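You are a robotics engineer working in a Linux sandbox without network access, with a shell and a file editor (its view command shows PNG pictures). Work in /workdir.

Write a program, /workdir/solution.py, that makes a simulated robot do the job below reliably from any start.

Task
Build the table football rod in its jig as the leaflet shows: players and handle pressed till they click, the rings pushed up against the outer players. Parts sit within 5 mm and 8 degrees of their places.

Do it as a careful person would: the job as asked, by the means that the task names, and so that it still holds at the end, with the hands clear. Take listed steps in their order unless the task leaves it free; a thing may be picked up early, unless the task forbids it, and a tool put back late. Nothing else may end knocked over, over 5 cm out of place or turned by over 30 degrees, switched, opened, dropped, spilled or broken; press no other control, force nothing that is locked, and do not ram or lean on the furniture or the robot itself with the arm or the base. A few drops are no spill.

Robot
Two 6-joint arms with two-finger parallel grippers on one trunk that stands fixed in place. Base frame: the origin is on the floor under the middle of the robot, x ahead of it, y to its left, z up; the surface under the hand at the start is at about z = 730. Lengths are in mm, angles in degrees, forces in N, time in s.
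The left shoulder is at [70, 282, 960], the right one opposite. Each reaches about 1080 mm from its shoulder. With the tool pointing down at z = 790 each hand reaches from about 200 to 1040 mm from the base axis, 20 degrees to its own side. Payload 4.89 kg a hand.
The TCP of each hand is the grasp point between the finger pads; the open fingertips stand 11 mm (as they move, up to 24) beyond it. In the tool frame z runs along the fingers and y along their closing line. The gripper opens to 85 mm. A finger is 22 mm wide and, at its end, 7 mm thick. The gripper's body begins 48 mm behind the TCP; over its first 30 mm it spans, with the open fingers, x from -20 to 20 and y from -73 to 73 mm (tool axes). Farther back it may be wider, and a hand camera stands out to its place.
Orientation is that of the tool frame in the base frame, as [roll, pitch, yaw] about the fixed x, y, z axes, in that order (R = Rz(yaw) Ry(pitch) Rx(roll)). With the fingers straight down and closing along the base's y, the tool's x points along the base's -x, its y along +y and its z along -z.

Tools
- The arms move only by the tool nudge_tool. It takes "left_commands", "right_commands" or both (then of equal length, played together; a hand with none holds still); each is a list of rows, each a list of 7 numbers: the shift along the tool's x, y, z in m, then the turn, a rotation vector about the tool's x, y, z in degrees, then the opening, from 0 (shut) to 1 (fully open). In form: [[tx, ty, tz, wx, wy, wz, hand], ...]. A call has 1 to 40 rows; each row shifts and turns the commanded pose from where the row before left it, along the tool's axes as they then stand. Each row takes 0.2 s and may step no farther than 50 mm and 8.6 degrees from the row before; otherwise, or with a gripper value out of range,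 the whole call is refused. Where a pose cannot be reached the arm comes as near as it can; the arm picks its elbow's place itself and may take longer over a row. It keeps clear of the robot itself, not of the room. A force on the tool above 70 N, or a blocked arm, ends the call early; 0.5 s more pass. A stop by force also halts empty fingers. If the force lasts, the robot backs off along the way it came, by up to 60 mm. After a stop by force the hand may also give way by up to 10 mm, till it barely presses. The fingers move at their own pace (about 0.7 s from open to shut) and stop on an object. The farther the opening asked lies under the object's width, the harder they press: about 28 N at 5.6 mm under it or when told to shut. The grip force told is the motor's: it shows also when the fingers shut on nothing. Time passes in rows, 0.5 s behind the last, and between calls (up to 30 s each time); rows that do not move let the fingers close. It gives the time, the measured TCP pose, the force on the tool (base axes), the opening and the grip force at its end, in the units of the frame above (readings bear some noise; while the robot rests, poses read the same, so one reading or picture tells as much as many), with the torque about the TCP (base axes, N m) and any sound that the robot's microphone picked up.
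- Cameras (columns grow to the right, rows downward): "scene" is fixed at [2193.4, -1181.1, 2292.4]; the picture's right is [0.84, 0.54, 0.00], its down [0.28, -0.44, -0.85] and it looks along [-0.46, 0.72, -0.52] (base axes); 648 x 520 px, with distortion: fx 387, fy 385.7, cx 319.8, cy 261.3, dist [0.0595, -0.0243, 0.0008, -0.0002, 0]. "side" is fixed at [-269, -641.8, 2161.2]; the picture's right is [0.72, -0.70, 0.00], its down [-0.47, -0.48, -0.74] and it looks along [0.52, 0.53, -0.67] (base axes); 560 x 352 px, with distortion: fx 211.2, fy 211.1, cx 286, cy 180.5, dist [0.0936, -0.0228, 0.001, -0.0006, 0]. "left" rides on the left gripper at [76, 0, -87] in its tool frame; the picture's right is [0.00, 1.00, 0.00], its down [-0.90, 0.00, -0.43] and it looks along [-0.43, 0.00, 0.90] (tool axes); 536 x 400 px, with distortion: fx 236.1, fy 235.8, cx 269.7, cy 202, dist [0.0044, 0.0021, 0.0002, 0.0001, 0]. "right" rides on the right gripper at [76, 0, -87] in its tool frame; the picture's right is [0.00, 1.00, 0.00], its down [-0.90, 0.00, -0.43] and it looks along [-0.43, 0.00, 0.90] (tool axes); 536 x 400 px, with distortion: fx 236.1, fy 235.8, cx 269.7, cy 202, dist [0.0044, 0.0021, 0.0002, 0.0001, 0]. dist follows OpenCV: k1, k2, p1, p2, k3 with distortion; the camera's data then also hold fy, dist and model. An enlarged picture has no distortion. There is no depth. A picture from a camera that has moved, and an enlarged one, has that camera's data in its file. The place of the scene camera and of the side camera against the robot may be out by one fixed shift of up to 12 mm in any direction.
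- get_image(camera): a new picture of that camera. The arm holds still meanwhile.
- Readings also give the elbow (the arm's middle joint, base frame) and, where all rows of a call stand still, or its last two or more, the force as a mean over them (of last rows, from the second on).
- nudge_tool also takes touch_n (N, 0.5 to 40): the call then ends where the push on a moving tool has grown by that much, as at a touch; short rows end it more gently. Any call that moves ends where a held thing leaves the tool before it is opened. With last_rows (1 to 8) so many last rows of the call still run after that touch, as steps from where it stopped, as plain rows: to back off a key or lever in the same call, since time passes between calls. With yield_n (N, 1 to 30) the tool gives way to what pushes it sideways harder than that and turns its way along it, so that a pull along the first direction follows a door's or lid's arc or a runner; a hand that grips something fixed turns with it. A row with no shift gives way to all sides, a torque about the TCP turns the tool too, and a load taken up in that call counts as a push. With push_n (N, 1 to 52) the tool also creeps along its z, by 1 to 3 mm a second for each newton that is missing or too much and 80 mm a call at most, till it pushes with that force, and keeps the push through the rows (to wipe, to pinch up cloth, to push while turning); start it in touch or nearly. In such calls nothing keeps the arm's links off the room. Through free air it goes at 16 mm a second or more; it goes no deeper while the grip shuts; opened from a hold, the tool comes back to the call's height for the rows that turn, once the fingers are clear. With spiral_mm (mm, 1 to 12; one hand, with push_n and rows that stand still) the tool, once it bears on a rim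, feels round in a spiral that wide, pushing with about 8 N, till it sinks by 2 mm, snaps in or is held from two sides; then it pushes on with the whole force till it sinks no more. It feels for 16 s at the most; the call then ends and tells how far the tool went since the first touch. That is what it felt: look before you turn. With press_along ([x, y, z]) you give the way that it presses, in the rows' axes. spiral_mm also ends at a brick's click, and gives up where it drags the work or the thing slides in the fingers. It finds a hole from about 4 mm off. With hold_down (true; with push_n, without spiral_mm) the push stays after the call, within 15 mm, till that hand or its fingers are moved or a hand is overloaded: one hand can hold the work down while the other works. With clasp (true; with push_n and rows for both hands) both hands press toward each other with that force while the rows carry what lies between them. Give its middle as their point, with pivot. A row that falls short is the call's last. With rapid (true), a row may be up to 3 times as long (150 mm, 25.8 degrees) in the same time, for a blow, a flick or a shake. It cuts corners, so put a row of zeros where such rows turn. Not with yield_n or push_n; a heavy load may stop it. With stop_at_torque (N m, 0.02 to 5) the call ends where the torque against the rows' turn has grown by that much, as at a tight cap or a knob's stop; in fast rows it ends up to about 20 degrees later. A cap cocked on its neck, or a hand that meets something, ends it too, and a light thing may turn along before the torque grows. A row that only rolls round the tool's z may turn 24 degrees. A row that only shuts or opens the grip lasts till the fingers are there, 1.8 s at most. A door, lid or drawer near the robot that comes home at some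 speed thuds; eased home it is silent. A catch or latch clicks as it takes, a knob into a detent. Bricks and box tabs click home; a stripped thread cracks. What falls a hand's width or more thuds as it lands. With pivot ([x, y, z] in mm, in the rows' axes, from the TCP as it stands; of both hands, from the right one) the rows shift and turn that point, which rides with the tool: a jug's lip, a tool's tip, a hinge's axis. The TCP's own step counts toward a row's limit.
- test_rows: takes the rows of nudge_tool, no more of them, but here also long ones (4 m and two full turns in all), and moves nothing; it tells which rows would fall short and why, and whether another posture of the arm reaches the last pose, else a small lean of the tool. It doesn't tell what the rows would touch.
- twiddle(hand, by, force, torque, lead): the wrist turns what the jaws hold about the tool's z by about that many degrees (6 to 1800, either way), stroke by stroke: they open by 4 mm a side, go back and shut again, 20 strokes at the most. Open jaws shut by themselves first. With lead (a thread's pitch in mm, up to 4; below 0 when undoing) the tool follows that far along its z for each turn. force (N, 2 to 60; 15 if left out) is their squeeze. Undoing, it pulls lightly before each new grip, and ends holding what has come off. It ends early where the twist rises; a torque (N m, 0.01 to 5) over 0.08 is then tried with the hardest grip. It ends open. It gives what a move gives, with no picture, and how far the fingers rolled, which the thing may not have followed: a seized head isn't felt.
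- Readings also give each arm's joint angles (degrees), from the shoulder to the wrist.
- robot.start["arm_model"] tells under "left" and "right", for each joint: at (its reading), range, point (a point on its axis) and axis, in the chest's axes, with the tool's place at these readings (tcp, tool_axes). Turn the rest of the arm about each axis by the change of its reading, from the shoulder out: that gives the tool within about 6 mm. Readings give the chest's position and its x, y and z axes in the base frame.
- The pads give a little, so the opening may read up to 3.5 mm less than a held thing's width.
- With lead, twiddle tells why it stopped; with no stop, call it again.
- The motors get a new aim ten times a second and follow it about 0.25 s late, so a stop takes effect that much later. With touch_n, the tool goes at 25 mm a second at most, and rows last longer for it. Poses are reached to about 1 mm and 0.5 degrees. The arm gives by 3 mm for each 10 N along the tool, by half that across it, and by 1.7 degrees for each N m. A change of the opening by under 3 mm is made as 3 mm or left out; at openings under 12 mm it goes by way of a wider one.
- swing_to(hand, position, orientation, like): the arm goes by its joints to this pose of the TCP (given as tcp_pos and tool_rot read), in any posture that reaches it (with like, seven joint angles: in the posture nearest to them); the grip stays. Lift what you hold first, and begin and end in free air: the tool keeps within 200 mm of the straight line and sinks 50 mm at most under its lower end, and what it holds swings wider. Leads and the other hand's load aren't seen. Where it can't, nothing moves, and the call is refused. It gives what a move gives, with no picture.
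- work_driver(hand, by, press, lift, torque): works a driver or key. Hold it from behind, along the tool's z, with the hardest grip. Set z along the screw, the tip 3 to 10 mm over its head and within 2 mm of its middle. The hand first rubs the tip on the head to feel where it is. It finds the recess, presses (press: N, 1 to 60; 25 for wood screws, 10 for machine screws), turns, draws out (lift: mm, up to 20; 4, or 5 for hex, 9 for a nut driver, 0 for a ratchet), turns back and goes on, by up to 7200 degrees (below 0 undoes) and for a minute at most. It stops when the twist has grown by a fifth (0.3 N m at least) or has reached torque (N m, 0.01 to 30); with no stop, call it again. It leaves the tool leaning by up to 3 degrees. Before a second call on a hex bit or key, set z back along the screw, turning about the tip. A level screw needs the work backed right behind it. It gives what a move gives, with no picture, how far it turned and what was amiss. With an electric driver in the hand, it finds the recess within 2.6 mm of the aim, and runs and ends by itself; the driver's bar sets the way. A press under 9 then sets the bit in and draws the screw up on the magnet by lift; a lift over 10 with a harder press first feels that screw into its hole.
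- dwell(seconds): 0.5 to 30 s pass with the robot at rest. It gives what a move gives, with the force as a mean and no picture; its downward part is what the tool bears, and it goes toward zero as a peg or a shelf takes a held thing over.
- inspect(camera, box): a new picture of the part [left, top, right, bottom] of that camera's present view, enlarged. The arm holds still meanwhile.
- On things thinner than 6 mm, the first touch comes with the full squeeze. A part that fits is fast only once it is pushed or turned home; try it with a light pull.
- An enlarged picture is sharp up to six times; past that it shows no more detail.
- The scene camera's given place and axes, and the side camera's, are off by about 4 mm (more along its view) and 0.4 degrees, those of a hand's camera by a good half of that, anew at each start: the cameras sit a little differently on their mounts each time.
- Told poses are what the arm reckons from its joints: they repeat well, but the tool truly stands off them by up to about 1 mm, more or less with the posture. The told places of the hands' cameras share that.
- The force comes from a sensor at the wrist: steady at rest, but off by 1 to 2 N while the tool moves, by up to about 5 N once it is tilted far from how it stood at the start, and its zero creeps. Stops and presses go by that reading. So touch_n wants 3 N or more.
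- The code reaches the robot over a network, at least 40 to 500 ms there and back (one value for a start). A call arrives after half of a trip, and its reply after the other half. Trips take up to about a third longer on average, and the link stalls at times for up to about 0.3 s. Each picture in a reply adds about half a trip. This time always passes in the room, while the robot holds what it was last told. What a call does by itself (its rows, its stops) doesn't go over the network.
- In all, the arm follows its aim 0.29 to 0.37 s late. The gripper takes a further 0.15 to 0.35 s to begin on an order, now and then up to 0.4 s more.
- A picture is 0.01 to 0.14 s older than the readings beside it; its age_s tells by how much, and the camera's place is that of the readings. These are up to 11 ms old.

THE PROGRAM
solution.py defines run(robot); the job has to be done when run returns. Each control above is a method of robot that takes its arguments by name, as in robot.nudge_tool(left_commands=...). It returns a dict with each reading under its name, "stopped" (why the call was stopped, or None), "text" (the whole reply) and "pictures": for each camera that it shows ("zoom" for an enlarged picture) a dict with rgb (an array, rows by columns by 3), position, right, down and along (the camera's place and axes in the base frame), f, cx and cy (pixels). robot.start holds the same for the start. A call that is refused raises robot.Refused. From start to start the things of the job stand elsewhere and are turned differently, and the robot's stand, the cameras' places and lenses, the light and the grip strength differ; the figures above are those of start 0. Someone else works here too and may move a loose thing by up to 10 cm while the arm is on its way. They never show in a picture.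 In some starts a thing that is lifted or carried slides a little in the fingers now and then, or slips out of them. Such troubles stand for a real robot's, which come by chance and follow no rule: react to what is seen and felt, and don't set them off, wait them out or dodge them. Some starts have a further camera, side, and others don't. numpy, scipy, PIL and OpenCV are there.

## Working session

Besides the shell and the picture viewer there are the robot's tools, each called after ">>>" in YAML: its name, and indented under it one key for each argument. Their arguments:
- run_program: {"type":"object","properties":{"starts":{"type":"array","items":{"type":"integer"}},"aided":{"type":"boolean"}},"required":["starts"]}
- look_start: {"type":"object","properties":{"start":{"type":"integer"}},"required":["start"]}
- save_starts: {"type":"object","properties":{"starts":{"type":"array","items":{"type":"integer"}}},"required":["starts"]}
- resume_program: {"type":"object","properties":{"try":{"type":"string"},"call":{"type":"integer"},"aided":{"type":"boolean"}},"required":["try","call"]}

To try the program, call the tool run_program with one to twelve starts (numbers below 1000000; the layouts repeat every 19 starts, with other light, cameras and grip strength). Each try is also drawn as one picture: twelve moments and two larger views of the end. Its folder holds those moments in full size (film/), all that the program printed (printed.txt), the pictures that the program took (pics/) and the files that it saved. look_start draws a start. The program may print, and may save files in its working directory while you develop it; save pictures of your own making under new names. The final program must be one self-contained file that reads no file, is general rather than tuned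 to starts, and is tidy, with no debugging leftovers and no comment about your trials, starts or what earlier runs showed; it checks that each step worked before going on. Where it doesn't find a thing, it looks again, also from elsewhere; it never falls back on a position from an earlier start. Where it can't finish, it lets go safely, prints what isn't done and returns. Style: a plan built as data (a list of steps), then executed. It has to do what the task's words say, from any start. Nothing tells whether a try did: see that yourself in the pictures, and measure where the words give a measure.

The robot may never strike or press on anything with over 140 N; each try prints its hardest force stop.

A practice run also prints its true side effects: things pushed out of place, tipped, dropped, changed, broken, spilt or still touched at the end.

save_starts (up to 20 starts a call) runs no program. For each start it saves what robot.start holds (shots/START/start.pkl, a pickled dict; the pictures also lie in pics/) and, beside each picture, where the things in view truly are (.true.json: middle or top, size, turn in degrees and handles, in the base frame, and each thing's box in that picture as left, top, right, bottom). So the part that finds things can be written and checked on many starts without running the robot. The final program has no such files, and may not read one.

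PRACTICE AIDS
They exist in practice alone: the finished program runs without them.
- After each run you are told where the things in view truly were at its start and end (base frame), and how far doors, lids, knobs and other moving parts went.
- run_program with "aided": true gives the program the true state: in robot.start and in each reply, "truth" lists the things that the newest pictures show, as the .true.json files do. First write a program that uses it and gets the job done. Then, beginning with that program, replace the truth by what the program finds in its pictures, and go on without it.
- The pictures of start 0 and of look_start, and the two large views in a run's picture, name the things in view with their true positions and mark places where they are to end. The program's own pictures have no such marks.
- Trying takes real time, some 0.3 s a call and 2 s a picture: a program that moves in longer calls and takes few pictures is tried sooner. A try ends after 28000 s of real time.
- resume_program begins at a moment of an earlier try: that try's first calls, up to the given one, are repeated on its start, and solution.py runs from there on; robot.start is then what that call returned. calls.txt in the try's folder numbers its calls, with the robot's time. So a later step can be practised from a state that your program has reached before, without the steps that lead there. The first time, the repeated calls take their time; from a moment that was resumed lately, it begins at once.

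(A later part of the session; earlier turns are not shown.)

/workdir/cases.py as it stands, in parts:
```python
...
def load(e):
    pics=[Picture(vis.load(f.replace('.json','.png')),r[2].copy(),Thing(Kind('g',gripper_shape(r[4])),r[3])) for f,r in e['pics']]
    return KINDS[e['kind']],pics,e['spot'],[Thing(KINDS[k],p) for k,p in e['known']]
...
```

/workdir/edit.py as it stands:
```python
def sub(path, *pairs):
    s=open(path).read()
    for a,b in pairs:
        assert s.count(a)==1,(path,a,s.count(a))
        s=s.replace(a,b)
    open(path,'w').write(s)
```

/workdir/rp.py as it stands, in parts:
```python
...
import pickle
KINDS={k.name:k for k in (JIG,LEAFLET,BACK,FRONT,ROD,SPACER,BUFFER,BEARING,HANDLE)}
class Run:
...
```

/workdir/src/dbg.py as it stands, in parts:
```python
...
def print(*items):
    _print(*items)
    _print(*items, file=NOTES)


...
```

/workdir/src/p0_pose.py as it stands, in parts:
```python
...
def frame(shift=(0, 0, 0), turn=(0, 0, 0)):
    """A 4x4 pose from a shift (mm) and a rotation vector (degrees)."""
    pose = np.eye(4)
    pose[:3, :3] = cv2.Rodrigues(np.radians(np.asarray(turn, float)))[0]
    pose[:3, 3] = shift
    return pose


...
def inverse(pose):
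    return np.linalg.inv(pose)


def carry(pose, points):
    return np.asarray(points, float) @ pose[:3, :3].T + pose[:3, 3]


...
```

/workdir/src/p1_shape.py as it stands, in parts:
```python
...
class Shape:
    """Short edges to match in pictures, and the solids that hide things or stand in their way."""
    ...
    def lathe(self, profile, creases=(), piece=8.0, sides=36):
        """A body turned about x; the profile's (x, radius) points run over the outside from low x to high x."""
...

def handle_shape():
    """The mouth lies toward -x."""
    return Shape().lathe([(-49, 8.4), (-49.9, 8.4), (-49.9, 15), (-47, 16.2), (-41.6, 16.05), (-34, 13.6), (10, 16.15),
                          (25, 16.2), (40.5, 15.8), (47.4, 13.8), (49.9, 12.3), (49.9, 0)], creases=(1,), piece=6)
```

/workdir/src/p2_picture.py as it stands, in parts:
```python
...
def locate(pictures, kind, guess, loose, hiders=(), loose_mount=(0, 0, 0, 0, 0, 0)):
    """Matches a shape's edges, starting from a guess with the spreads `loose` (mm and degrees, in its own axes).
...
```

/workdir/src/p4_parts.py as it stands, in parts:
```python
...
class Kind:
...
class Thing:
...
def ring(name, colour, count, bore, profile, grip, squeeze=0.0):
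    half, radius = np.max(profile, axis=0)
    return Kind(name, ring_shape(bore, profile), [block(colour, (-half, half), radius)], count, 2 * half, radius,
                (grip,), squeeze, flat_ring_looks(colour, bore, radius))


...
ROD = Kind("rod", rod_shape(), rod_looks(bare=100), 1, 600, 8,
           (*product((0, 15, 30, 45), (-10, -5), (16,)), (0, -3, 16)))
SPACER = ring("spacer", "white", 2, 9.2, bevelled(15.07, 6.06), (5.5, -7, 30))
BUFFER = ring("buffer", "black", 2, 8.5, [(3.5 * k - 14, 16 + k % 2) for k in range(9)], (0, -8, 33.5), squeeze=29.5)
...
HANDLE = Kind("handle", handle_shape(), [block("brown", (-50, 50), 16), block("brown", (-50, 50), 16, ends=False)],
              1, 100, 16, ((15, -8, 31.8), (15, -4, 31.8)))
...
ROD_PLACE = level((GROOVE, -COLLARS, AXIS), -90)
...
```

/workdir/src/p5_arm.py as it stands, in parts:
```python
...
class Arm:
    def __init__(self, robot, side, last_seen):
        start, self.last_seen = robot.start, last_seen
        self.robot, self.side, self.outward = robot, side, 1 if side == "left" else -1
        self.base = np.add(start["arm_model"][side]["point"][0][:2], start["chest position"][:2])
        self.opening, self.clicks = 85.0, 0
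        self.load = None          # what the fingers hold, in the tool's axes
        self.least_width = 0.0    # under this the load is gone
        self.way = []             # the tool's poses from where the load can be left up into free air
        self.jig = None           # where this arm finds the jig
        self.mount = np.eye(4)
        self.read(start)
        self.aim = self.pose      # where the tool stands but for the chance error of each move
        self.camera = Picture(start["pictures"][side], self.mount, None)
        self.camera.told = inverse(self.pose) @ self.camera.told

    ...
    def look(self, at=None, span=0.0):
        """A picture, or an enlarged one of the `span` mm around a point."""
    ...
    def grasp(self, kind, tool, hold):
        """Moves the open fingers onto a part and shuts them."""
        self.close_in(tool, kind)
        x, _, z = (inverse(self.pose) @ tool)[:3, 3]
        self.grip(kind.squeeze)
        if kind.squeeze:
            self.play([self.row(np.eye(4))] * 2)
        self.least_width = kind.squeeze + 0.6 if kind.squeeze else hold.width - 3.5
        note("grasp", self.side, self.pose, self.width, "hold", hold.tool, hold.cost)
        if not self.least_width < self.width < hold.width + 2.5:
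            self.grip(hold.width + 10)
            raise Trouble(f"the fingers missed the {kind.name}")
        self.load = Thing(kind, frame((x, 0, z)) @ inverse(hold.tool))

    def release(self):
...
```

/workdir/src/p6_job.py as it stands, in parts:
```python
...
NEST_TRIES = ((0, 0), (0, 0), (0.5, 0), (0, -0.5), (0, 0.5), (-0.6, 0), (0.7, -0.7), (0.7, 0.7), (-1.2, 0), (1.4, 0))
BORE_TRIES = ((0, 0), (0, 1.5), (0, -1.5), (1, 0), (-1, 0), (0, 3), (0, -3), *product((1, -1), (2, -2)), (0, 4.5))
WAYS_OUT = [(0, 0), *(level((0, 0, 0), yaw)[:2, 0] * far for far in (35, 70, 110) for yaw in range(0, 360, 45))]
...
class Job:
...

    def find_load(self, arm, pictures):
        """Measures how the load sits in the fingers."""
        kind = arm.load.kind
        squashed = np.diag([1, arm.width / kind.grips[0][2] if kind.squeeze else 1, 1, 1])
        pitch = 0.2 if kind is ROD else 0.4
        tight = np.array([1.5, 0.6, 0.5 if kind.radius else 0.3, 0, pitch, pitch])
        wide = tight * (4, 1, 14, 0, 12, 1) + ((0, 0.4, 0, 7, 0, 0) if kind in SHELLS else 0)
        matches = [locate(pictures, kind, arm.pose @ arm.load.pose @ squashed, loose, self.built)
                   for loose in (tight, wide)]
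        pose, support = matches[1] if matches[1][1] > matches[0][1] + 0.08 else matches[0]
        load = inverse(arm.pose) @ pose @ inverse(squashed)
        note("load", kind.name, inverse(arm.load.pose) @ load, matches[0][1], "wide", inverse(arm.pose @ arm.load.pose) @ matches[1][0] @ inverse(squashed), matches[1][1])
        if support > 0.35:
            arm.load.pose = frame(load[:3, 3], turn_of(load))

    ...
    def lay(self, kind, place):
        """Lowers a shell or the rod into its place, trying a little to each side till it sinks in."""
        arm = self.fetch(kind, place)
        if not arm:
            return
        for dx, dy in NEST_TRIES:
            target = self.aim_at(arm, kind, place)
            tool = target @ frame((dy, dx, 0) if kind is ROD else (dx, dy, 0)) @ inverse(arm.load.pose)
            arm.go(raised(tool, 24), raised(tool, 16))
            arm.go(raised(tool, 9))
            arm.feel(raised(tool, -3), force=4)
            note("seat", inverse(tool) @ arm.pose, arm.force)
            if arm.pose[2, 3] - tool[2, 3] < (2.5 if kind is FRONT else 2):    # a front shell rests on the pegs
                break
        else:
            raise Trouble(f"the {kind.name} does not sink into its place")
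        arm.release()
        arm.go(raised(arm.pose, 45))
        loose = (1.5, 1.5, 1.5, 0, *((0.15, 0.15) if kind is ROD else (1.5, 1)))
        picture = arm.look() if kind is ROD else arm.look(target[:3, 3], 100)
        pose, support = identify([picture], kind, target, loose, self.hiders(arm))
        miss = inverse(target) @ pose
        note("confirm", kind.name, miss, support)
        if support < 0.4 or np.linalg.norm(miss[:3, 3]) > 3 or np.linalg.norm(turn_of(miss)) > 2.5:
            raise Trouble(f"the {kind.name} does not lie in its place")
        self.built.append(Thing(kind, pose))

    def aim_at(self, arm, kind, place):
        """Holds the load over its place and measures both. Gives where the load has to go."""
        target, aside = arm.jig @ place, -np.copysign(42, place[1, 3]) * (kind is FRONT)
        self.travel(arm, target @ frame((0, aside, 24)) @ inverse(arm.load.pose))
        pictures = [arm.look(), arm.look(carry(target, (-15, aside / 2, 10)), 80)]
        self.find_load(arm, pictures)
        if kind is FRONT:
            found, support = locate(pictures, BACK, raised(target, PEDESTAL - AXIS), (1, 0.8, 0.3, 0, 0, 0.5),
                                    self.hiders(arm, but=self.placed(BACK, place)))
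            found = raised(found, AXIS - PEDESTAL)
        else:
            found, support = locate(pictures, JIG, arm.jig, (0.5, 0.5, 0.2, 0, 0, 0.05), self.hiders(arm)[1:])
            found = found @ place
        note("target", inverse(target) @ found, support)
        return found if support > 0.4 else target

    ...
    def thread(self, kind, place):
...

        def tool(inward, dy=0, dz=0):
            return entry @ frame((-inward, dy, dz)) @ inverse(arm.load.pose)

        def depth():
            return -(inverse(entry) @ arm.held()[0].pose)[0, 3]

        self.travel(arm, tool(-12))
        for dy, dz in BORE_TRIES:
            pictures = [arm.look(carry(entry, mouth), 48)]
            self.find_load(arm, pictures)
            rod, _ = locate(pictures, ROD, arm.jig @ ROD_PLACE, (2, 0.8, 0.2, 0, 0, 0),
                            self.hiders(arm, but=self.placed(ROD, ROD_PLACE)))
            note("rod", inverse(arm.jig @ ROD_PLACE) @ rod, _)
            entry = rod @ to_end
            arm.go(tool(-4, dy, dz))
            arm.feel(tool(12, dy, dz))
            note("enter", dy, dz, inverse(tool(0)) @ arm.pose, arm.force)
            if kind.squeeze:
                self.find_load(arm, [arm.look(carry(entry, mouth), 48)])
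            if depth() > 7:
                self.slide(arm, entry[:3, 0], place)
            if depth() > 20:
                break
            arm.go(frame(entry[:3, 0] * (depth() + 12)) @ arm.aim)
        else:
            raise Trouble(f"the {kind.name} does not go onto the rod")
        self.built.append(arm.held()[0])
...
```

```bash
cd /workdir && python3 - <<'E'
import glob,re,collections
C=collections.defaultdict(collections.Counter)
for f in sorted(glob.glob('runs/03[89]_*/notes.txt')+glob.glob('runs/050_*/notes.txt')):
    step=None
    for l in open(f):
        if l.startswith('STEP'): step=l[5:].strip()
        m=re.match(r'enter (\S+) (\S+) \((\S+)',l)
        if m:
            C[step][(m[1],m[2],float(m[3])>7)]+=1
for s,c in C.items():
    print(s)
    keys=[]
    for k in c:
        if k[:2] not in keys: keys.append(k[:2])
    print('   ',' '.join(f"{k[0]},{k[1]}:{c[k+(True,)]}/{c[k+(True,)]+c[k+(False,)]}" for k in keys))
E
grep -h -A1 -E '^load (handle|bearing)' runs/050_*/notes.txt | grep ^load | awk '{print $2,$5,$13,$14,$15}' | sort | uniq -c | sort -k2,2 -k1,1nr | head -5; grep -h '^load back' runs/03[89]*/notes.txt runs/050*/notes.txt | python3 -c "
import sys,re
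g=[]
for l in sys.stdin:
    n=[float(x) for x in re.findall(r'-?\d+\.\d+',l)]
    if len(n)==14: g.append((round(n[13]-n[6],2),n[6],n[7:13]))
g.sort(reverse=True)
print(len(g))
for x in g[:30]: print(x)
"
```

```text
thread the left spacer
    0,0:24/25 0,1.50:0/1 0,-1.50:1/1
thread the left buffer
    0,0:22/25 0,1.50:2/3 0,-1.50:0/1 0,3:0/1 0,-3:0/1 1,0:1/1
thread the right spacer
    0,0:23/25 0,1.50:1/2 0,-1.50:1/1
thread the right buffer
    0,0:19/25 0,1.50:4/6 0,-1.50:2/2
thread the bearing
    0,0:22/25 0,1.50:0/3 0,-1.50:3/3
put the handle on
    0,0:21/27 0,1.50:0/6 0,-1.50:4/6 1,0:0/2 -1,0:0/2 0,3:0/2 0,-3:0/2 1,2:0/2 1,-2:0/2 -1,2:0/2 -1,-2:0/2 0,4.50:0/2
      1 bearing -0.0 0.1 -0.1 |
      1 bearing -0.1 -0.0 -0.1 |
      1 bearing -0.1 -0.2 -0.1 |
      1 bearing -0.1 0.2 -0.1 |
      1 bearing -0.1 0.3 -0.2 |
104
(0.27, 0.63, [-0.4, -0.0, -2.7, -0.0, 3.4, -0.0])
(0.24, 0.59, [0.9, -0.3, -2.7, -0.0, -2.9, 0.0])
(0.18, 0.61, [0.2, -0.0, -2.1, -0.2, 2.5, -0.1])
(0.16, 0.76, [0.4, 0.0, 0.2, 0.0, -1.8, 0.0])
(0.14, 0.56, [0.8, 0.9, -2.9, -0.0, 3.2, 0.1])
(0.11, 0.66, [0.7, -0.2, -2.8, 0.0, -3.2, -0.0])
(0.11, 0.66, [-0.8, 0.4, -2.9, 0.3, 3.1, 0.1])
(0.1, 0.79, [-0.1, 0.6, -1.1, -0.0, 2.5, 0.1])
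(0.1, 0.64, [0.5, 0.4, -0.9, 0.3, -1.5, -0.0])
(0.09, 0.7, [2.1, 0.2, 0.0, 1.1, -4.3, 0.2])
(0.09, 0.69, [1.2, 0.2, 0.5, 1.0, -3.1, -0.0])
(0.06, 0.71, [1.3, -0.3, -0.7, 0.3, -3.2, 0.3])
(0.06, 0.6, [1.7, 1.5, -0.5, -0.1, -2.3, -0.2])
(0.05, 0.74, [0.3, 0.6, -0.6, 0.0, -1.7, 0.3])
(0.05, 0.69, [1.5, 1.0, 0.8, 0.0, -2.1, 0.1])
(0.04, 0.85, [-0.1, 0.2, -0.3, 0.0, 0.0, -0.1])
(0.04, 0.77, [-0.0, 0.4, -1.1, 0.0, 0.1, -0.2])
(0.04, 0.73, [1.4, -0.7, -0.3, 1.1, -3.3, -0.1])
(0.04, 0.7, [1.3, 0.7, -0.1, 1.0, -3.0, 0.1])
(0.04, 0.7, [0.7, -0.8, -0.9, -1.0, -1.6, 0.2])
(0.04, 0.69, [0.8, -0.1, -1.6, 0.0, -1.2, -0.0])
(0.04, 0.67, [1.7, 1.1, -0.5, -0.0, -2.6, -0.1])
(0.04, 0.67, [0.1, 0.5, -2.4, 0.8, 2.6, 0.1])
(0.03, 0.85, [0.1, -0.2, 0.6, -0.0, -0.1, 0.1])
(0.03, 0.84, [-0.1, -0.1, 0.1, -0.2, -0.6, -0.1])
(0.03, 0.8, [0.8, 0.4, -0.6, 0.0, -1.1, -0.1])
(0.02, 0.87, [-0.4, 0.2, 1.1, 0.0, -0.2, -0.1])
(0.02, 0.81, [0.6, 0.7, -0.4, 0.0, -0.3, -0.0])
(0.02, 0.73, [1.0, -1.0, 0.4, 0.0, -3.8, 0.5])
(0.01, 0.9, [0.2, -0.1, 0.1, 0.0, -0.2, -0.1])
```

```bash
cd /workdir && cp -r src bak/src_$(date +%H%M) && python3 - <<'E'
from edit import sub
sub('src/p1_shape.py',('''def handle_shape():''','''def tips_shape():
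    """The rod's ends, for a close look. Its flanks mirror the table, which leaves a bright band along its top."""
    shape = Shape(0.03).lathe([(-298, 5.5), (-270, 5.5)], piece=5).lathe([(270, 5.5), (298, 5.5)], piece=5)
    shape.lathe([(-300, 0), (-300, 6.8), (-298, 8), (-270, 8)], piece=2.5)
    shape.lathe([(270, 8), (298, 8), (300, 6.8), (300, 0)], piece=2.5)
    shape.solids = shape.solids[:0]
    return shape


def handle_shape():'''))
sub('src/p4_parts.py',('''SPACER = ring(''','''TIPS = Kind("rod's ends", tips_shape())
SPACER = ring('''))
sub('src/p5_arm.py',('''        self.least_width = 0.0    # under''','''        self.taken = None         # how it sat there at first
        self.least_width = 0.0    # under'''),
('''        self.load = Thing(kind, frame((x, 0, z)) @ inverse(hold.tool))
''','''        self.taken = frame((x, 0, z)) @ inverse(hold.tool)
        self.load = Thing(kind, self.taken)
'''))
sub('src/p6_job.py',
('''BORE_TRIES = ((0, 0), (0, 1.5), (0, -1.5), (1, 0), (-1, 0), (0, 3), (0, -3), *product((1, -1), (2, -2)), (0, 4.5))''',
 '''BORE_TRIES = ((0, 0), (0, -1.5), (0, 1.5), *product((1.2, -1.2), (0, -1.5, 1.5)), (0, 3), (0, -3), (2.4, 0), (-2.4, 0),
              (0, 4.5))'''),
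('''    def find_load(self, arm, pictures):
        """Measures how the load sits in the fingers."""''',
 '''    def find_load(self, arm, pictures, tries):
        """Measures how the load sits in the fingers. On every other try it takes less to believe that it has slid."""'''),
('''        matches = [locate(pictures, kind, arm.pose @ arm.load.pose @ squashed, loose, self.built)
                   for loose in (tight, wide)]
        pose, support = matches[1] if matches[1][1] > matches[0][1] + 0.08 else matches[0]
''','''        firm, slid = (locate(pictures, kind, arm.pose @ guess @ squashed, loose, self.built)
                      for guess, loose in ((arm.taken, tight), (arm.load.pose, wide)))
        pose, support = slid if slid[1] > firm[1] + (0.12, 0.04)[tries % 2] else firm
'''),
('''inverse(arm.load.pose) @ load, matches[0][1], "wide", inverse(arm.pose @ arm.load.pose) @ matches[1][0] @ inverse(squashed), matches[1][1])''',
 '''inverse(arm.taken) @ load, firm[1], "wide", inverse(arm.pose @ arm.taken) @ slid[0] @ inverse(squashed), slid[1])'''),
('''        for dx, dy in NEST_TRIES:
            target = self.aim_at(arm, kind, place)''','''        for tries, (dx, dy) in enumerate(NEST_TRIES):
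            target = self.aim_at(arm, kind, place, tries)'''),
('''    def aim_at(self, arm, kind, place):''','''    def aim_at(self, arm, kind, place, tries):'''),
('''80)]
        self.find_load(arm, pictures)''','''80)]
        self.find_load(arm, pictures, tries)'''),
('''        for dy, dz in BORE_TRIES:
            pictures = [arm.look(carry(entry, mouth), 48)]
            self.find_load(arm, pictures)
            rod, _ = locate(pictures, ROD, arm.jig @ ROD_PLACE, (2, 0.8, 0.2, 0, 0, 0),''',
'''        for tries, (dy, dz) in enumerate(BORE_TRIES):
            pictures = [arm.look(carry(entry, mouth), 48)]
            self.find_load(arm, pictures, tries)
            rod, _ = locate(pictures, TIPS, arm.jig @ ROD_PLACE, (2, 1.3, 0.2, 0, 0, 0),'''),
('''self.find_load(arm, [arm.look(carry(entry, mouth), 48)])''','''self.find_load(arm, [arm.look(carry(entry, mouth), 48)], tries)'''))
sub('rp.py',('BEARING,HANDLE)}','BEARING,HANDLE,TIPS)}'))
E
grep -h -E '^load buffer' runs/03[89]*/notes.txt runs/050*/notes.txt | python3 -c "
import sys,re
g=[]
for l in sys.stdin:
    n=[float(x) for x in re.findall(r'-?\d+\.\d+',l)]
    if len(n)==14: g.append((round(n[13]-n[6],2),n[6],n[:6],n[7:13]))
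g.sort(reverse=True)
print(len(g))
for x in g[:22]: print(x)
"; grep -h -E '^load front' runs/03[89]*/notes.txt runs/050*/notes.txt | python3 -c "
import sys,re
g=[]
for l in sys.stdin:
    n=[float(x) for x in re.findall(r'-?\d+\.\d+',l)]
    if len(n)==14: g.append((round(n[13]-n[6],2),n[6],n[7:13]))
g.sort(reverse=True)
print(len(g))
for x in g[:14]: print(x)
"; cat build.sh final.sh
```

```text
130
(0.04, 0.75, [-0.2, -0.1, 0.8, 0.0, 0.0, -0.1], [-0.7, -0.1, 1.6, -0.0, -0.3, -0.1])
(0.03, 0.82, [-0.2, 0.3, -0.1, 0.0, -0.5, 0.2], [-0.3, 0.3, 0.2, -0.0, -0.8, 0.2])
(0.02, 0.83, [-0.1, 0.1, -0.3, -0.0, 0.1, -0.0], [-0.1, 0.1, -0.4, -0.0, 0.2, -0.0])
(0.02, 0.76, [0.7, 0.0, 0.2, 0.0, -0.0, -0.1], [0.6, 0.0, 0.3, -0.0, -0.0, -0.1])
(0.01, 0.86, [0.0, -0.2, 0.4, -0.0, -0.2, -0.1], [-0.2, -0.2, 0.7, 0.0, -0.5, -0.1])
(0.01, 0.86, [-0.1, 0.2, 0.1, -0.0, -0.0, -0.0], [-0.1, 0.2, 0.1, 0.0, -0.0, -0.0])
(0.01, 0.85, [0.3, 1.0, 0.5, -0.0, -0.2, -0.1], [0.1, 1.0, 1.0, 0.0, -0.5, -0.1])
(0.01, 0.84, [0.3, 0.4, -0.1, -0.0, -0.4, -0.1], [0.2, 0.4, 0.1, -0.0, -0.7, -0.1])
(0.01, 0.84, [-0.1, -0.2, 0.2, 0.0, 0.0, -0.0], [-0.2, -0.2, 0.3, -0.0, 0.0, -0.0])
(0.01, 0.84, [-0.3, -0.3, -0.2, 0.0, -0.4, -0.1], [-0.3, -0.4, 0.0, 0.0, -0.7, -0.1])
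(0.01, 0.82, [0.1, 0.3, 0.1, -0.0, -0.2, -0.2], [-0.0, 0.3, 0.4, 0.0, -0.5, -0.2])
(0.01, 0.81, [0.5, 0.3, -0.1, -0.0, -0.2, 0.3], [0.5, 0.3, -0.1, -0.0, -0.2, 0.3])
(0.01, 0.81, [-0.3, -0.1, -0.2, -0.0, -0.1, 0.0], [-0.2, -0.1, -0.2, 0.0, -0.1, 0.0])
(0.01, 0.8, [-0.1, -0.1, -0.3, -0.0, -0.3, -0.2], [0.0, -0.1, -0.5, -0.0, -0.4, -0.2])
(0.01, 0.8, [-0.2, 0.4, 0.3, 0.0, -0.1, -0.0], [-0.6, 0.4, 1.0, 0.0, -0.4, 0.0])
(0.01, 0.8, [-0.5, 1.2, -0.2, 0.0, -0.2, -0.1], [-0.5, 1.2, -0.3, -0.0, -0.3, -0.1])
(0.01, 0.79, [0.1, -0.1, -0.3, -0.0, -0.0, -0.1], [0.2, -0.1, -0.3, 0.0, -0.0, -0.1])
(0.01, 0.79, [0.1, -0.3, -0.5, -0.0, 0.0, -0.1], [0.2, -0.3, -0.7, 0.0, 0.0, -0.1])
(0.01, 0.79, [-0.3, -0.0, 0.0, -0.0, -0.1, 0.1], [-0.5, -0.0, 0.3, -0.0, -0.3, 0.1])
(0.01, 0.77, [0.1, 0.4, -0.1, 0.0, -0.0, 0.1], [0.1, 0.4, -0.1, 0.0, -0.1, 0.1])
(0.01, 0.75, [0.1, 0.3, 0.4, -0.0, 0.2, -0.1], [-0.1, 0.3, 0.5, -0.0, 0.3, -0.1])
(0.01, 0.74, [0.1, -0.0, 0.2, 0.0, 0.0, -0.1], [0.0, -0.0, 0.2, -0.0, 0.0, -0.1])
84
(0.3, 0.55, [-1.5, -0.2, -1.6, -0.3, 2.2, -0.1])
(0.28, 0.53, [-0.2, 0.3, -2.4, -0.1, 1.0, -0.1])
(0.25, 0.57, [0.4, 0.2, -2.8, -0.0, 2.6, -0.1])
(0.21, 0.65, [-0.3, 0.1, -1.8, -0.0, 3.1, -0.2])
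(0.15, 0.71, [0.7, -0.1, -3.4, -0.4, 3.3, 0.1])
(0.13, 0.64, [1.0, 0.9, -1.6, 0.0, -2.2, -0.2])
(0.1, 0.78, [0.3, -0.1, -1.4, -0.1, 1.0, -0.2])
(0.1, 0.74, [-1.8, -0.6, 1.8, 0.3, 0.0, 0.2])
(0.1, 0.7, [0.8, 0.1, -0.7, -0.0, -1.7, -0.3])
(0.09, 0.8, [0.7, -0.1, -3.0, -0.0, 4.5, -0.1])
(0.07, 0.73, [0.6, -0.1, 0.5, -0.2, -1.6, -0.0])
(0.07, 0.68, [0.1, 0.5, -0.9, -0.0, -0.8, -0.5])
(0.06, 0.83, [-1.3, 0.5, 0.1, -0.9, -0.6, -0.2])
(0.06, 0.8, [-1.0, -0.2, -1.4, -0.0, 1.0, -0.1])
cd /workdir; cat src/p[0-7]_*.py src/dbg.py > solution.py; python3 -c "import ast;ast.parse(open('solution.py').read())"; python3 -m pyflakes solution.py 2>/dev/null; wc -l solution.py
cd /workdir; cat src/p[0-7]_*.py | grep -v '^ *note(.*)$' > solution.py
python3 - <<'P'
import ast,re,collections
s=open('solution.py').read(); t=ast.parse(s)
print(len(s.split('\n')),'lines; notes left:',len(re.findall(r'\bnote\(',s)))
for n,l in enumerate(s.split('\n'),1):
    if len(l)>120: print('LONG',n,len(l),l.strip()[:150])
words=collections.Counter(re.findall(r'[A-Za-z_]\w*',s))
for node in ast.walk(t):
    if isinstance(node,(ast.FunctionDef,ast.ClassDef)) and words[node.name]<2 and node.name not in('run',): print('UNUSED',node.name)
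    if isinstance(node,ast.Attribute) and isinstance(node.ctx,ast.Store) and words[node.attr]<2: print('UNUSED attr',node.attr)
    if isinstance(node,(ast.FunctionDef,ast.Module)):
        st={n.id for n in ast.walk(node) if isinstance(n,ast.Name) and isinstance(n.ctx,ast.Store)}
        if isinstance(node,ast.FunctionDef): st|={a.arg for a in node.args.args if a.arg!='self'}
        ld={n.id for n in ast.walk(node) if isinstance(n,ast.Name) and isinstance(n.ctx,ast.Load)}
        if st-ld-{'_'}: print('UNUSED in',getattr(node,'name','module'),st-ld-{'_'})
    if isinstance(node,(ast.Import,ast.ImportFrom)):
        for a in node.names:
            if words[a.asname or a.name]<2: print('UNUSED import',a.name)
P
```

```bash
cd /workdir && python3 - <<'E'
from edit import sub
sub('src/p6_job.py',
('''    def find_load(self, arm, pictures, tries):
        """Measures how the load sits in the fingers. On every other try it takes less to believe that it has slid."""''',
 '''    def find_load(self, arm, pictures, wary):
        """Measures how the load sits in the fingers. If `wary`, it takes less to believe that it has slid."""'''),
('''(0.12, 0.04)[tries % 2]''','''(0.04 if wary else 0.12)'''),
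('''self.aim_at(arm, kind, place, tries)''','''self.aim_at(arm, kind, place, wary=tries % 2)'''),
('''def aim_at(self, arm, kind, place, tries):''','''def aim_at(self, arm, kind, place, wary):'''),
('''80)]
        self.find_load(arm, pictures, tries)''','''80)]
        self.find_load(arm, pictures, wary)'''),
('''            self.find_load(arm, pictures, tries)
''','''            self.find_load(arm, pictures, wary=tries % 2)
'''),
('''48)], tries)''','''48)], wary=True)'''))
E
bash build.sh; cat brief.sh
```

```text
1734 solution.py
grep -h "DROP\|examine\|TRUTH\|Trouble\|hand over\|Not done\|is built\|CALL.*force\|CALL.*block\|STEP\|^grasp" runs/$1*/notes.txt | cut -c1-${2:-210}
```

>>> run_program:
  starts: [300,306,309,310,311,312,313,314]
  aided: true

```text
start 300: the program ran to its end; ended at 613 s after 385 calls; force stops 0; side effects: none; picture: runs/051_start300/film.png
truly, at the start (base frame, mm): player back shell middle [358.0, 329.0, 739.0], turned -154.0 degrees; player back shell middle [335.0, -250.0, 739.0], turned 9.0 degrees; player back shell middle [350.0, -395.0, 739.0], turned -93.0 degrees; football rod middle [631.0, -130.0, 758.0], turned 0.0 degrees; spacer middle [571.0, 24.0, 749.0], turned 0.0 degrees; buffer middle [572.0, -124.0, 751.0], turned 91.0 degrees; spacer middle [572.0, 99.0, 749.0], turned 0.0 degrees; buffer middle [572.0, -189.0, 751.0], turned -90.0 degrees; bearing middle [572.0, -45.0, 753.0], turned 180.0 degrees; player front shell middle [321.0, -40.0, 737.0], turned -46.0 degrees; player front shell middle [370.0, 177.0, 737.0], turned 81.0 degrees; player front shell middle [532.0, -451.0, 737.0], turned -89.0 degrees; rod handle middle [572.0, -305.0, 750.0], turned -2.0 degrees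; leaflet middle [799.0, -142.0, 863.0], turned -87.0 degrees
truly, at the end (base frame, mm): player back shell middle [456.0, 99.0, 770.0], turned -90.0 degrees; player back shell middle [456.0, -89.0, 770.0], turned -90.0 degrees; player back shell middle [456.0, -280.0, 770.0], turned -90.0 degrees; football rod middle [475.0, -123.0, 775.0], turned -180.0 degrees; spacer middle [476.0, -303.0, 774.0], turned 0.0 degrees; buffer middle [475.0, 142.0, 774.0], turned 178.0 degrees; spacer middle [475.0, 122.0, 774.0], turned 0.0 degrees; buffer middle [476.0, -323.0, 774.0], turned 6.0 degrees; bearing middle [476.0, -347.0, 774.0], turned 180.0 degrees; player front shell middle [456.0, -89.0, 782.0], turned -90.0 degrees; player front shell middle [456.0, 99.0, 782.0], turned -90.0 degrees; player front shell middle [457.0, -280.0, 782.0], turned -90.0 degrees; rod handle middle [476.0, -423.0, 774.0], turned 0.0 degrees
The rod is built.

start 306: the program ran to its end; ended at 718 s after 411 calls; force stops 0; side effects: none; picture: runs/051_start306/film.png
truly, at the start (base frame, mm): player back shell middle [625.0, 392.0, 739.0], turned -97.0 degrees; player back shell middle [368.0, -32.0, 739.0], turned -180.0 degrees; player back shell middle [522.0, -351.0, 739.0], turned 146.0 degrees; football rod middle [681.0, -30.0, 758.0], turned 0.0 degrees; spacer middle [622.0, 124.0, 749.0], turned 0.0 degrees; buffer middle [622.0, -24.0, 751.0], turned 91.0 degrees; spacer middle [622.0, 199.0, 749.0], turned 0.0 degrees; buffer middle [622.0, -89.0, 751.0], turned -90.0 degrees; bearing middle [622.0, 55.0, 753.0], turned 180.0 degrees; player front shell middle [383.0, 187.0, 737.0], turned 148.0 degrees; player front shell middle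 [425.0, 291.0, 737.0], turned 88.0 degrees; player front shell middle [576.0, -498.0, 737.0], turned 107.0 degrees; rod handle middle [622.0, -205.0, 750.0], turned -2.0 degrees; leaflet middle [879.0, 87.0, 863.0], turned -88.0 degrees; paper coaster middle [1125.0, 525.0, 1051.0], turned 180.0 degrees
truly, at the end (base frame, mm): player back shell middle [506.0, 200.0, 770.0], turned -90.0 degrees; player back shell middle [506.0, 11.0, 770.0], turned -90.0 degrees; player back shell middle [507.0, -180.0, 770.0], turned -90.0 degrees; football rod middle [525.0, -23.0, 775.0], turned -180.0 degrees; spacer middle [526.0, -203.0, 774.0], turned 0.0 degrees; buffer middle [524.0, 243.0, 774.0], turned -180.0 degrees; spacer middle [524.0, 223.0, 774.0], turned 0.0 degrees; buffer middle [526.0, -223.0, 774.0], turned -1.0 degrees; bearing middle [526.0, -247.0, 774.0], turned -180.0 degrees; player front shell middle [506.0, 11.0, 782.0], turned -90.0 degrees; player front shell middle [506.0, 200.0, 782.0], turned -90.0 degrees; player front shell middle [507.0, -180.0, 782.0], turned -90.0 degrees; rod handle middle [527.0, -323.0, 774.0], turned 3.0 degrees; wash nozzle middle [420.0, -840.0, 746.0], turned -90.0 degrees; wash nozzle middle [480.0, -840.0, 746.0], turned -90.0 degrees; wash nozzle middle [540.0, -840.0, 746.0], turned -90.0 degrees
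The rod is built.

start 309: the program ran to its end; ended at 650 s after 394 calls; force stops 0; side effects: none; picture: runs/051_start309/film.png
truly, at the start (base frame, mm): player back shell middle [522.0, 232.0, 739.0], turned 36.0 degrees; player back shell middle [465.0, -347.0, 739.0], turned 140.0 degrees; player back shell middle [674.0, -445.0, 739.0], turned -119.0 degrees; football rod middle [781.0, -130.0, 758.0], turned 0.0 degrees; spacer middle [721.0, 24.0, 749.0], turned 0.0 degrees; buffer middle [722.0, -124.0, 751.0], turned 91.0 degrees; spacer middle [722.0, 99.0, 749.0], turned 0.0 degrees; buffer middle [722.0, -189.0, 751.0], turned -90.0 degrees; bearing middle [722.0, -45.0, 753.0], turned 180.0 degrees; player front shell middle [663.0, 246.0, 737.0], turned -24.0 degrees; player front shell middle [461.0, 65.0, 737.0], turned 16.0 degrees; player front shell middle [589.0, -583.0, 737.0], turned -75.0 degrees; rod handle middle [722.0, -305.0, 750.0], turned -2.0 degrees
truly, at the end (base frame, mm): player back shell middle [606.0, 99.0, 770.0], turned -90.0 degrees; player back shell middle [607.0, -89.0, 770.0], turned -90.0 degrees; player back shell middle [606.0, -280.0, 770.0], turned -90.0 degrees; football rod middle [625.0, -123.0, 775.0], turned 180.0 degrees; spacer middle [625.0, -303.0, 774.0], turned 180.0 degrees; buffer middle [626.0, 142.0, 774.0], turned 2.0 degrees; spacer middle [626.0, 122.0, 774.0], turned 1.0 degrees; buffer middle [625.0, -323.0, 774.0], turned 179.0 degrees; bearing middle [625.0, -347.0, 774.0], turned 180.0 degrees; player front shell middle [606.0, 99.0, 782.0], turned -90.0 degrees; player front shell middle [607.0, -90.0, 782.0], turned -90.0 degrees; player front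 shell middle [606.0, -280.0, 782.0], turned -90.0 degrees; rod handle middle [625.0, -423.0, 774.0], turned 0.0 degrees
The rod is built.

start 310: the program ran to its end; ended at 876 s after 519 calls; force stops 0; side effects: none; picture: runs/051_start310/film.png
truly, at the start (base frame, mm): player back shell middle [302.0, 150.0, 739.0], turned 177.0 degrees; player back shell middle [415.0, -384.0, 739.0], turned 107.0 degrees; player back shell middle [273.0, -308.0, 739.0], turned -136.0 degrees; football rod middle [581.0, -130.0, 758.0], turned 0.0 degrees; spacer middle [521.0, 24.0, 749.0], turned 0.0 degrees; buffer middle [522.0, -124.0, 751.0], turned 91.0 degrees; spacer middle [522.0, 99.0, 749.0], turned 0.0 degrees; buffer middle [522.0, -189.0, 751.0], turned -90.0 degrees; bearing middle [522.0, -45.0, 753.0], turned 180.0 degrees; player front shell middle [407.0, 254.0, 737.0], turned -60.0 degrees; player front shell middle [478.0, 166.0, 737.0], turned -98.0 degrees; player front shell middle [299.0, -511.0, 737.0], turned -131.0 degrees; rod handle middle [522.0, -305.0, 750.0], turned -2.0 degrees; paper coaster middle [1025.0, 425.0, 1051.0], turned 180.0 degrees; leaflet middle [784.0, -111.0, 863.0], turned -93.0 degrees; nail bag middle [1055.0, -265.0, 1175.0], turned 172.0 degrees
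truly, at the end (base frame, mm): player back shell middle [406.0, 99.0, 770.0], turned -90.0 degrees; player back shell middle [407.0, -280.0, 770.0], turned -90.0 degrees; player back shell middle [406.0, -89.0, 770.0], turned -90.0 degrees; football rod middle [425.0, -123.0, 775.0], turned -180.0 degrees; spacer middle [426.0, -303.0, 774.0], turned 180.0 degrees; buffer middle [425.0, 142.0, 774.0], turned 0.0 degrees; spacer middle [425.0, 122.0, 774.0], turned 0.0 degrees; buffer middle [426.0, -323.0, 774.0], turned -180.0 degrees; bearing middle [426.0, -347.0, 774.0], turned 0.0 degrees; player front shell middle [406.0, 99.0, 782.0], turned -90.0 degrees; player front shell middle [406.0, -89.0, 782.0], turned -90.0 degrees; player front shell middle [407.0, -280.0, 782.0], turned -90.0 degrees; rod handle middle [426.0, -423.0, 774.0], turned 1.0 degrees
Trouble in 'lay the left back shell': the back shell slipped out of the fingers
The rod is built.

start 311: the program ran to its end; ended at 815 s after 400 calls; force stops 0; side effects: none; picture: runs/051_start311/film.png
truly, at the start (base frame, mm): player back shell middle [435.0, 389.0, 739.0], turned -49.0 degrees; player back shell middle [328.0, -178.0, 739.0], turned -159.0 degrees; player back shell middle [392.0, -468.0, 739.0], turned 38.0 degrees; football rod middle [631.0, -30.0, 758.0], turned 0.0 degrees; spacer middle [572.0, 124.0, 749.0], turned 0.0 degrees; buffer middle [572.0, -24.0, 751.0], turned 91.0 degrees; spacer middle [572.0, 199.0, 749.0], turned 0.0 degrees; buffer middle [572.0, -89.0, 751.0], turned -90.0 degrees; bearing middle [572.0, 55.0, 753.0], turned 180.0 degrees; player front shell middle [560.0, 398.0, 737.0], turned 31.0 degrees; player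 front shell middle [342.0, 113.0, 737.0], turned 2.0 degrees; player front shell middle [435.0, -306.0, 737.0], turned 103.0 degrees; rod handle middle [572.0, -205.0, 750.0], turned -2.0 degrees; leaflet middle [804.0, 67.0, 863.0], turned -80.0 degrees
truly, at the end (base frame, mm): player back shell middle [456.0, 199.0, 770.0], turned -90.0 degrees; player back shell middle [456.0, 11.0, 770.0], turned -90.0 degrees; player back shell middle [457.0, -179.0, 770.0], turned -90.0 degrees; football rod middle [475.0, -23.0, 775.0], turned -180.0 degrees; spacer middle [476.0, -203.0, 774.0], turned 0.0 degrees; buffer middle [474.0, 242.0, 774.0], turned -1.0 degrees; spacer middle [474.0, 222.0, 774.0], turned 0.0 degrees; buffer middle [476.0, -223.0, 774.0], turned 3.0 degrees; bearing middle [475.0, -247.0, 774.0], turned -180.0 degrees; player front shell middle [456.0, 199.0, 782.0], turned -90.0 degrees; player front shell middle [456.0, 11.0, 782.0], turned -90.0 degrees; player front shell middle [457.0, -180.0, 782.0], turned -90.0 degrees; rod handle middle [476.0, -323.0, 774.0], turned 1.0 degrees; wash nozzle middle [430.0, -840.0, 746.0], turned -90.0 degrees; wash nozzle middle [370.0, -840.0, 746.0], turned -90.0 degrees; wash nozzle middle [490.0, -840.0, 746.0], turned -90.0 degrees
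The rod is built.

start 312: the program ran to its end; ended at 693 s after 425 calls; force stops 0; side effects: none; picture: runs/051_start312/film.png
truly, at the start (base frame, mm): player back shell middle [483.0, 183.0, 739.0], turned -98.0 degrees; player back shell middle [397.0, -210.0, 739.0], turned 136.0 degrees; player back shell middle [537.0, -585.0, 739.0], turned -70.0 degrees; football rod middle [731.0, -130.0, 758.0], turned 0.0 degrees; spacer middle [671.0, 24.0, 749.0], turned 0.0 degrees; buffer middle [672.0, -124.0, 751.0], turned 91.0 degrees; spacer middle [672.0, 99.0, 749.0], turned 0.0 degrees; buffer middle [672.0, -189.0, 751.0], turned -90.0 degrees; bearing middle [672.0, -45.0, 753.0], turned 180.0 degrees; player front shell middle [572.0, 289.0, 737.0], turned 39.0 degrees; player front shell middle [426.0, 62.0, 737.0], turned -1.0 degrees; player front shell middle [495.0, -439.0, 737.0], turned 130.0 degrees; rod handle middle [672.0, -305.0, 750.0], turned -2.0 degrees; leaflet middle [909.0, -130.0, 863.0], turned -82.0 degrees
truly, at the end (base frame, mm): player back shell middle [556.0, 99.0, 770.0], turned -90.0 degrees; player back shell middle [557.0, -89.0, 770.0], turned -90.0 degrees; player back shell middle [557.0, -280.0, 770.0], turned -90.0 degrees; football rod middle [576.0, -123.0, 775.0], turned -180.0 degrees; spacer middle [576.0, -303.0, 774.0], turned 0.0 degrees; buffer middle [575.0, 142.0, 774.0], turned 1.0 degrees; spacer middle [575.0, 122.0, 774.0], turned 1.0 degrees; buffer middle [576.0, -323.0, 774.0], turned 9.0 degrees; bearing middle [576.0, -347.0, 774.0], turned 3.0 degrees; player front shell middle [556.0, 99.0, 782.0], turned -90.0 degrees; player front shell middle [557.0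, -89.0, 782.0], turned -90.0 degrees; player front shell middle [557.0, -280.0, 782.0], turned -90.0 degrees; rod handle middle [576.0, -423.0, 774.0], turned 0.0 degrees
Trouble in 'lay the right back shell': the back shell slipped out of the fingers
The rod is built.

start 313: the program ran to its end; ended at 1043 s after 580 calls; force stops 0; side effects: none; picture: runs/051_start313/film.png
truly, at the start (base frame, mm): player back shell middle [500.0, 288.0, 739.0], turned 82.0 degrees; player back shell middle [331.0, -233.0, 739.0], turned 35.0 degrees; player back shell middle [356.0, -410.0, 739.0], turned 11.0 degrees; football rod middle [631.0, -30.0, 758.0], turned 0.0 degrees; spacer middle [572.0, 124.0, 749.0], turned 0.0 degrees; buffer middle [572.0, -24.0, 751.0], turned 91.0 degrees; spacer middle [572.0, 199.0, 749.0], turned 0.0 degrees; buffer middle [572.0, -89.0, 751.0], turned -90.0 degrees; bearing middle [572.0, 55.0, 753.0], turned 180.0 degrees; player front shell middle [408.0, 400.0, 737.0], turned 55.0 degrees; player front shell middle [329.0, 200.0, 737.0], turned 157.0 degrees; player front shell middle [473.0, -349.0, 737.0], turned 67.0 degrees; rod handle middle [572.0, -205.0, 750.0], turned -2.0 degrees; leaflet middle [808.0, -73.0, 863.0], turned -92.0 degrees
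truly, at the end (base frame, mm): player back shell middle [456.0, 200.0, 770.0], turned -90.0 degrees; player back shell middle [456.0, 11.0, 770.0], turned -90.0 degrees; player back shell middle [456.0, -180.0, 770.0], turned -90.0 degrees; football rod middle [475.0, -23.0, 775.0], turned -180.0 degrees; spacer middle [475.0, -203.0, 774.0], turned 0.0 degrees; buffer middle [474.0, 243.0, 774.0], turned -178.0 degrees; spacer middle [475.0, 223.0, 774.0], turned 0.0 degrees; buffer middle [475.0, -223.0, 774.0], turned 0.0 degrees; bearing middle [475.0, -247.0, 774.0], turned 0.0 degrees; player front shell middle [456.0, 200.0, 782.0], turned -90.0 degrees; player front shell middle [456.0, 11.0, 782.0], turned -90.0 degrees; player front shell middle [456.0, -180.0, 782.0], turned -90.0 degrees; rod handle middle [475.0, -323.0, 774.0], turned 0.0 degrees; wash nozzle middle [430.0, -840.0, 746.0], turned -90.0 degrees; wash nozzle middle [370.0, -840.0, 746.0], turned -90.0 degrees; wash nozzle middle [490.0, -840.0, 746.0], turned -90.0 degrees
Trouble in 'lay the left back shell': the back shell slipped out of the fingers
Trouble in 'lay the left back shell': the back shell does not sink into its place
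Trouble in 'lay the left front shell': the front shell slipped out of the fingers
The rod is built.

start 314: the program ran to its end; ended at 591 s after 378 calls; force stops 0; side effects: none; picture: runs/051_start314/film.png
truly, at the start (base frame, mm): player back shell middle [697.0, 239.0, 739.0], turned 169.0 degrees; player back shell middle [612.0, -439.0, 739.0], turned -32.0 degrees; player back shell middle [482.0, -343.0, 739.0], turned 155.0 degrees; football rod middle [781.0, -130.0, 758.0], turned 0.0 degrees; spacer middle [721.0, 24.0, 749.0], turned 0.0 degrees; buffer middle [722.0, -124.0, 751.0], turned 91.0 degrees; spacer middle [721.0, 99.0, 749.0], turned 0.0 degrees; buffer middle [722.0, -189.0, 751.0], turned -90.0 degrees; bearing middle [722.0, -45.0, 753.0], turned -180.0 degrees; player front shell middle [527.0, 222.0, 737.0], turned 119.0 degrees; player front shell middle [484.0, -101.0, 737.0], turned -12.0 degrees; player front shell middle [560.0, -638.0, 737.0], turned 80.0 degrees; rod handle middle [722.0, -305.0, 750.0], turned -2.0 degrees
truly, at the end (base frame, mm): player back shell middle [607.0, 100.0, 770.0], turned -90.0 degrees; player back shell middle [607.0, -279.0, 770.0], turned -90.0 degrees; player back shell middle [606.0, -89.0, 770.0], turned -90.0 degrees; football rod middle [625.0, -123.0, 775.0], turned 180.0 degrees; spacer middle [625.0, -303.0, 774.0], turned 163.0 degrees; buffer middle [626.0, 145.0, 774.0], turned 179.0 degrees; spacer middle [626.0, 124.0, 774.0], turned 0.0 degrees; buffer middle [625.0, -323.0, 774.0], turned 180.0 degrees; bearing middle [625.0, -347.0, 774.0], turned 179.0 degrees; player front shell middle [607.0, 100.0, 782.0], turned -90.0 degrees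; player front shell middle [606.0, -89.0, 782.0], turned -90.0 degrees; player front shell middle [607.0, -279.0, 782.0], turned -90.0 degrees; rod handle middle [625.0, -423.0, 774.0], turned 0.0 degrees
The rod is built.
```

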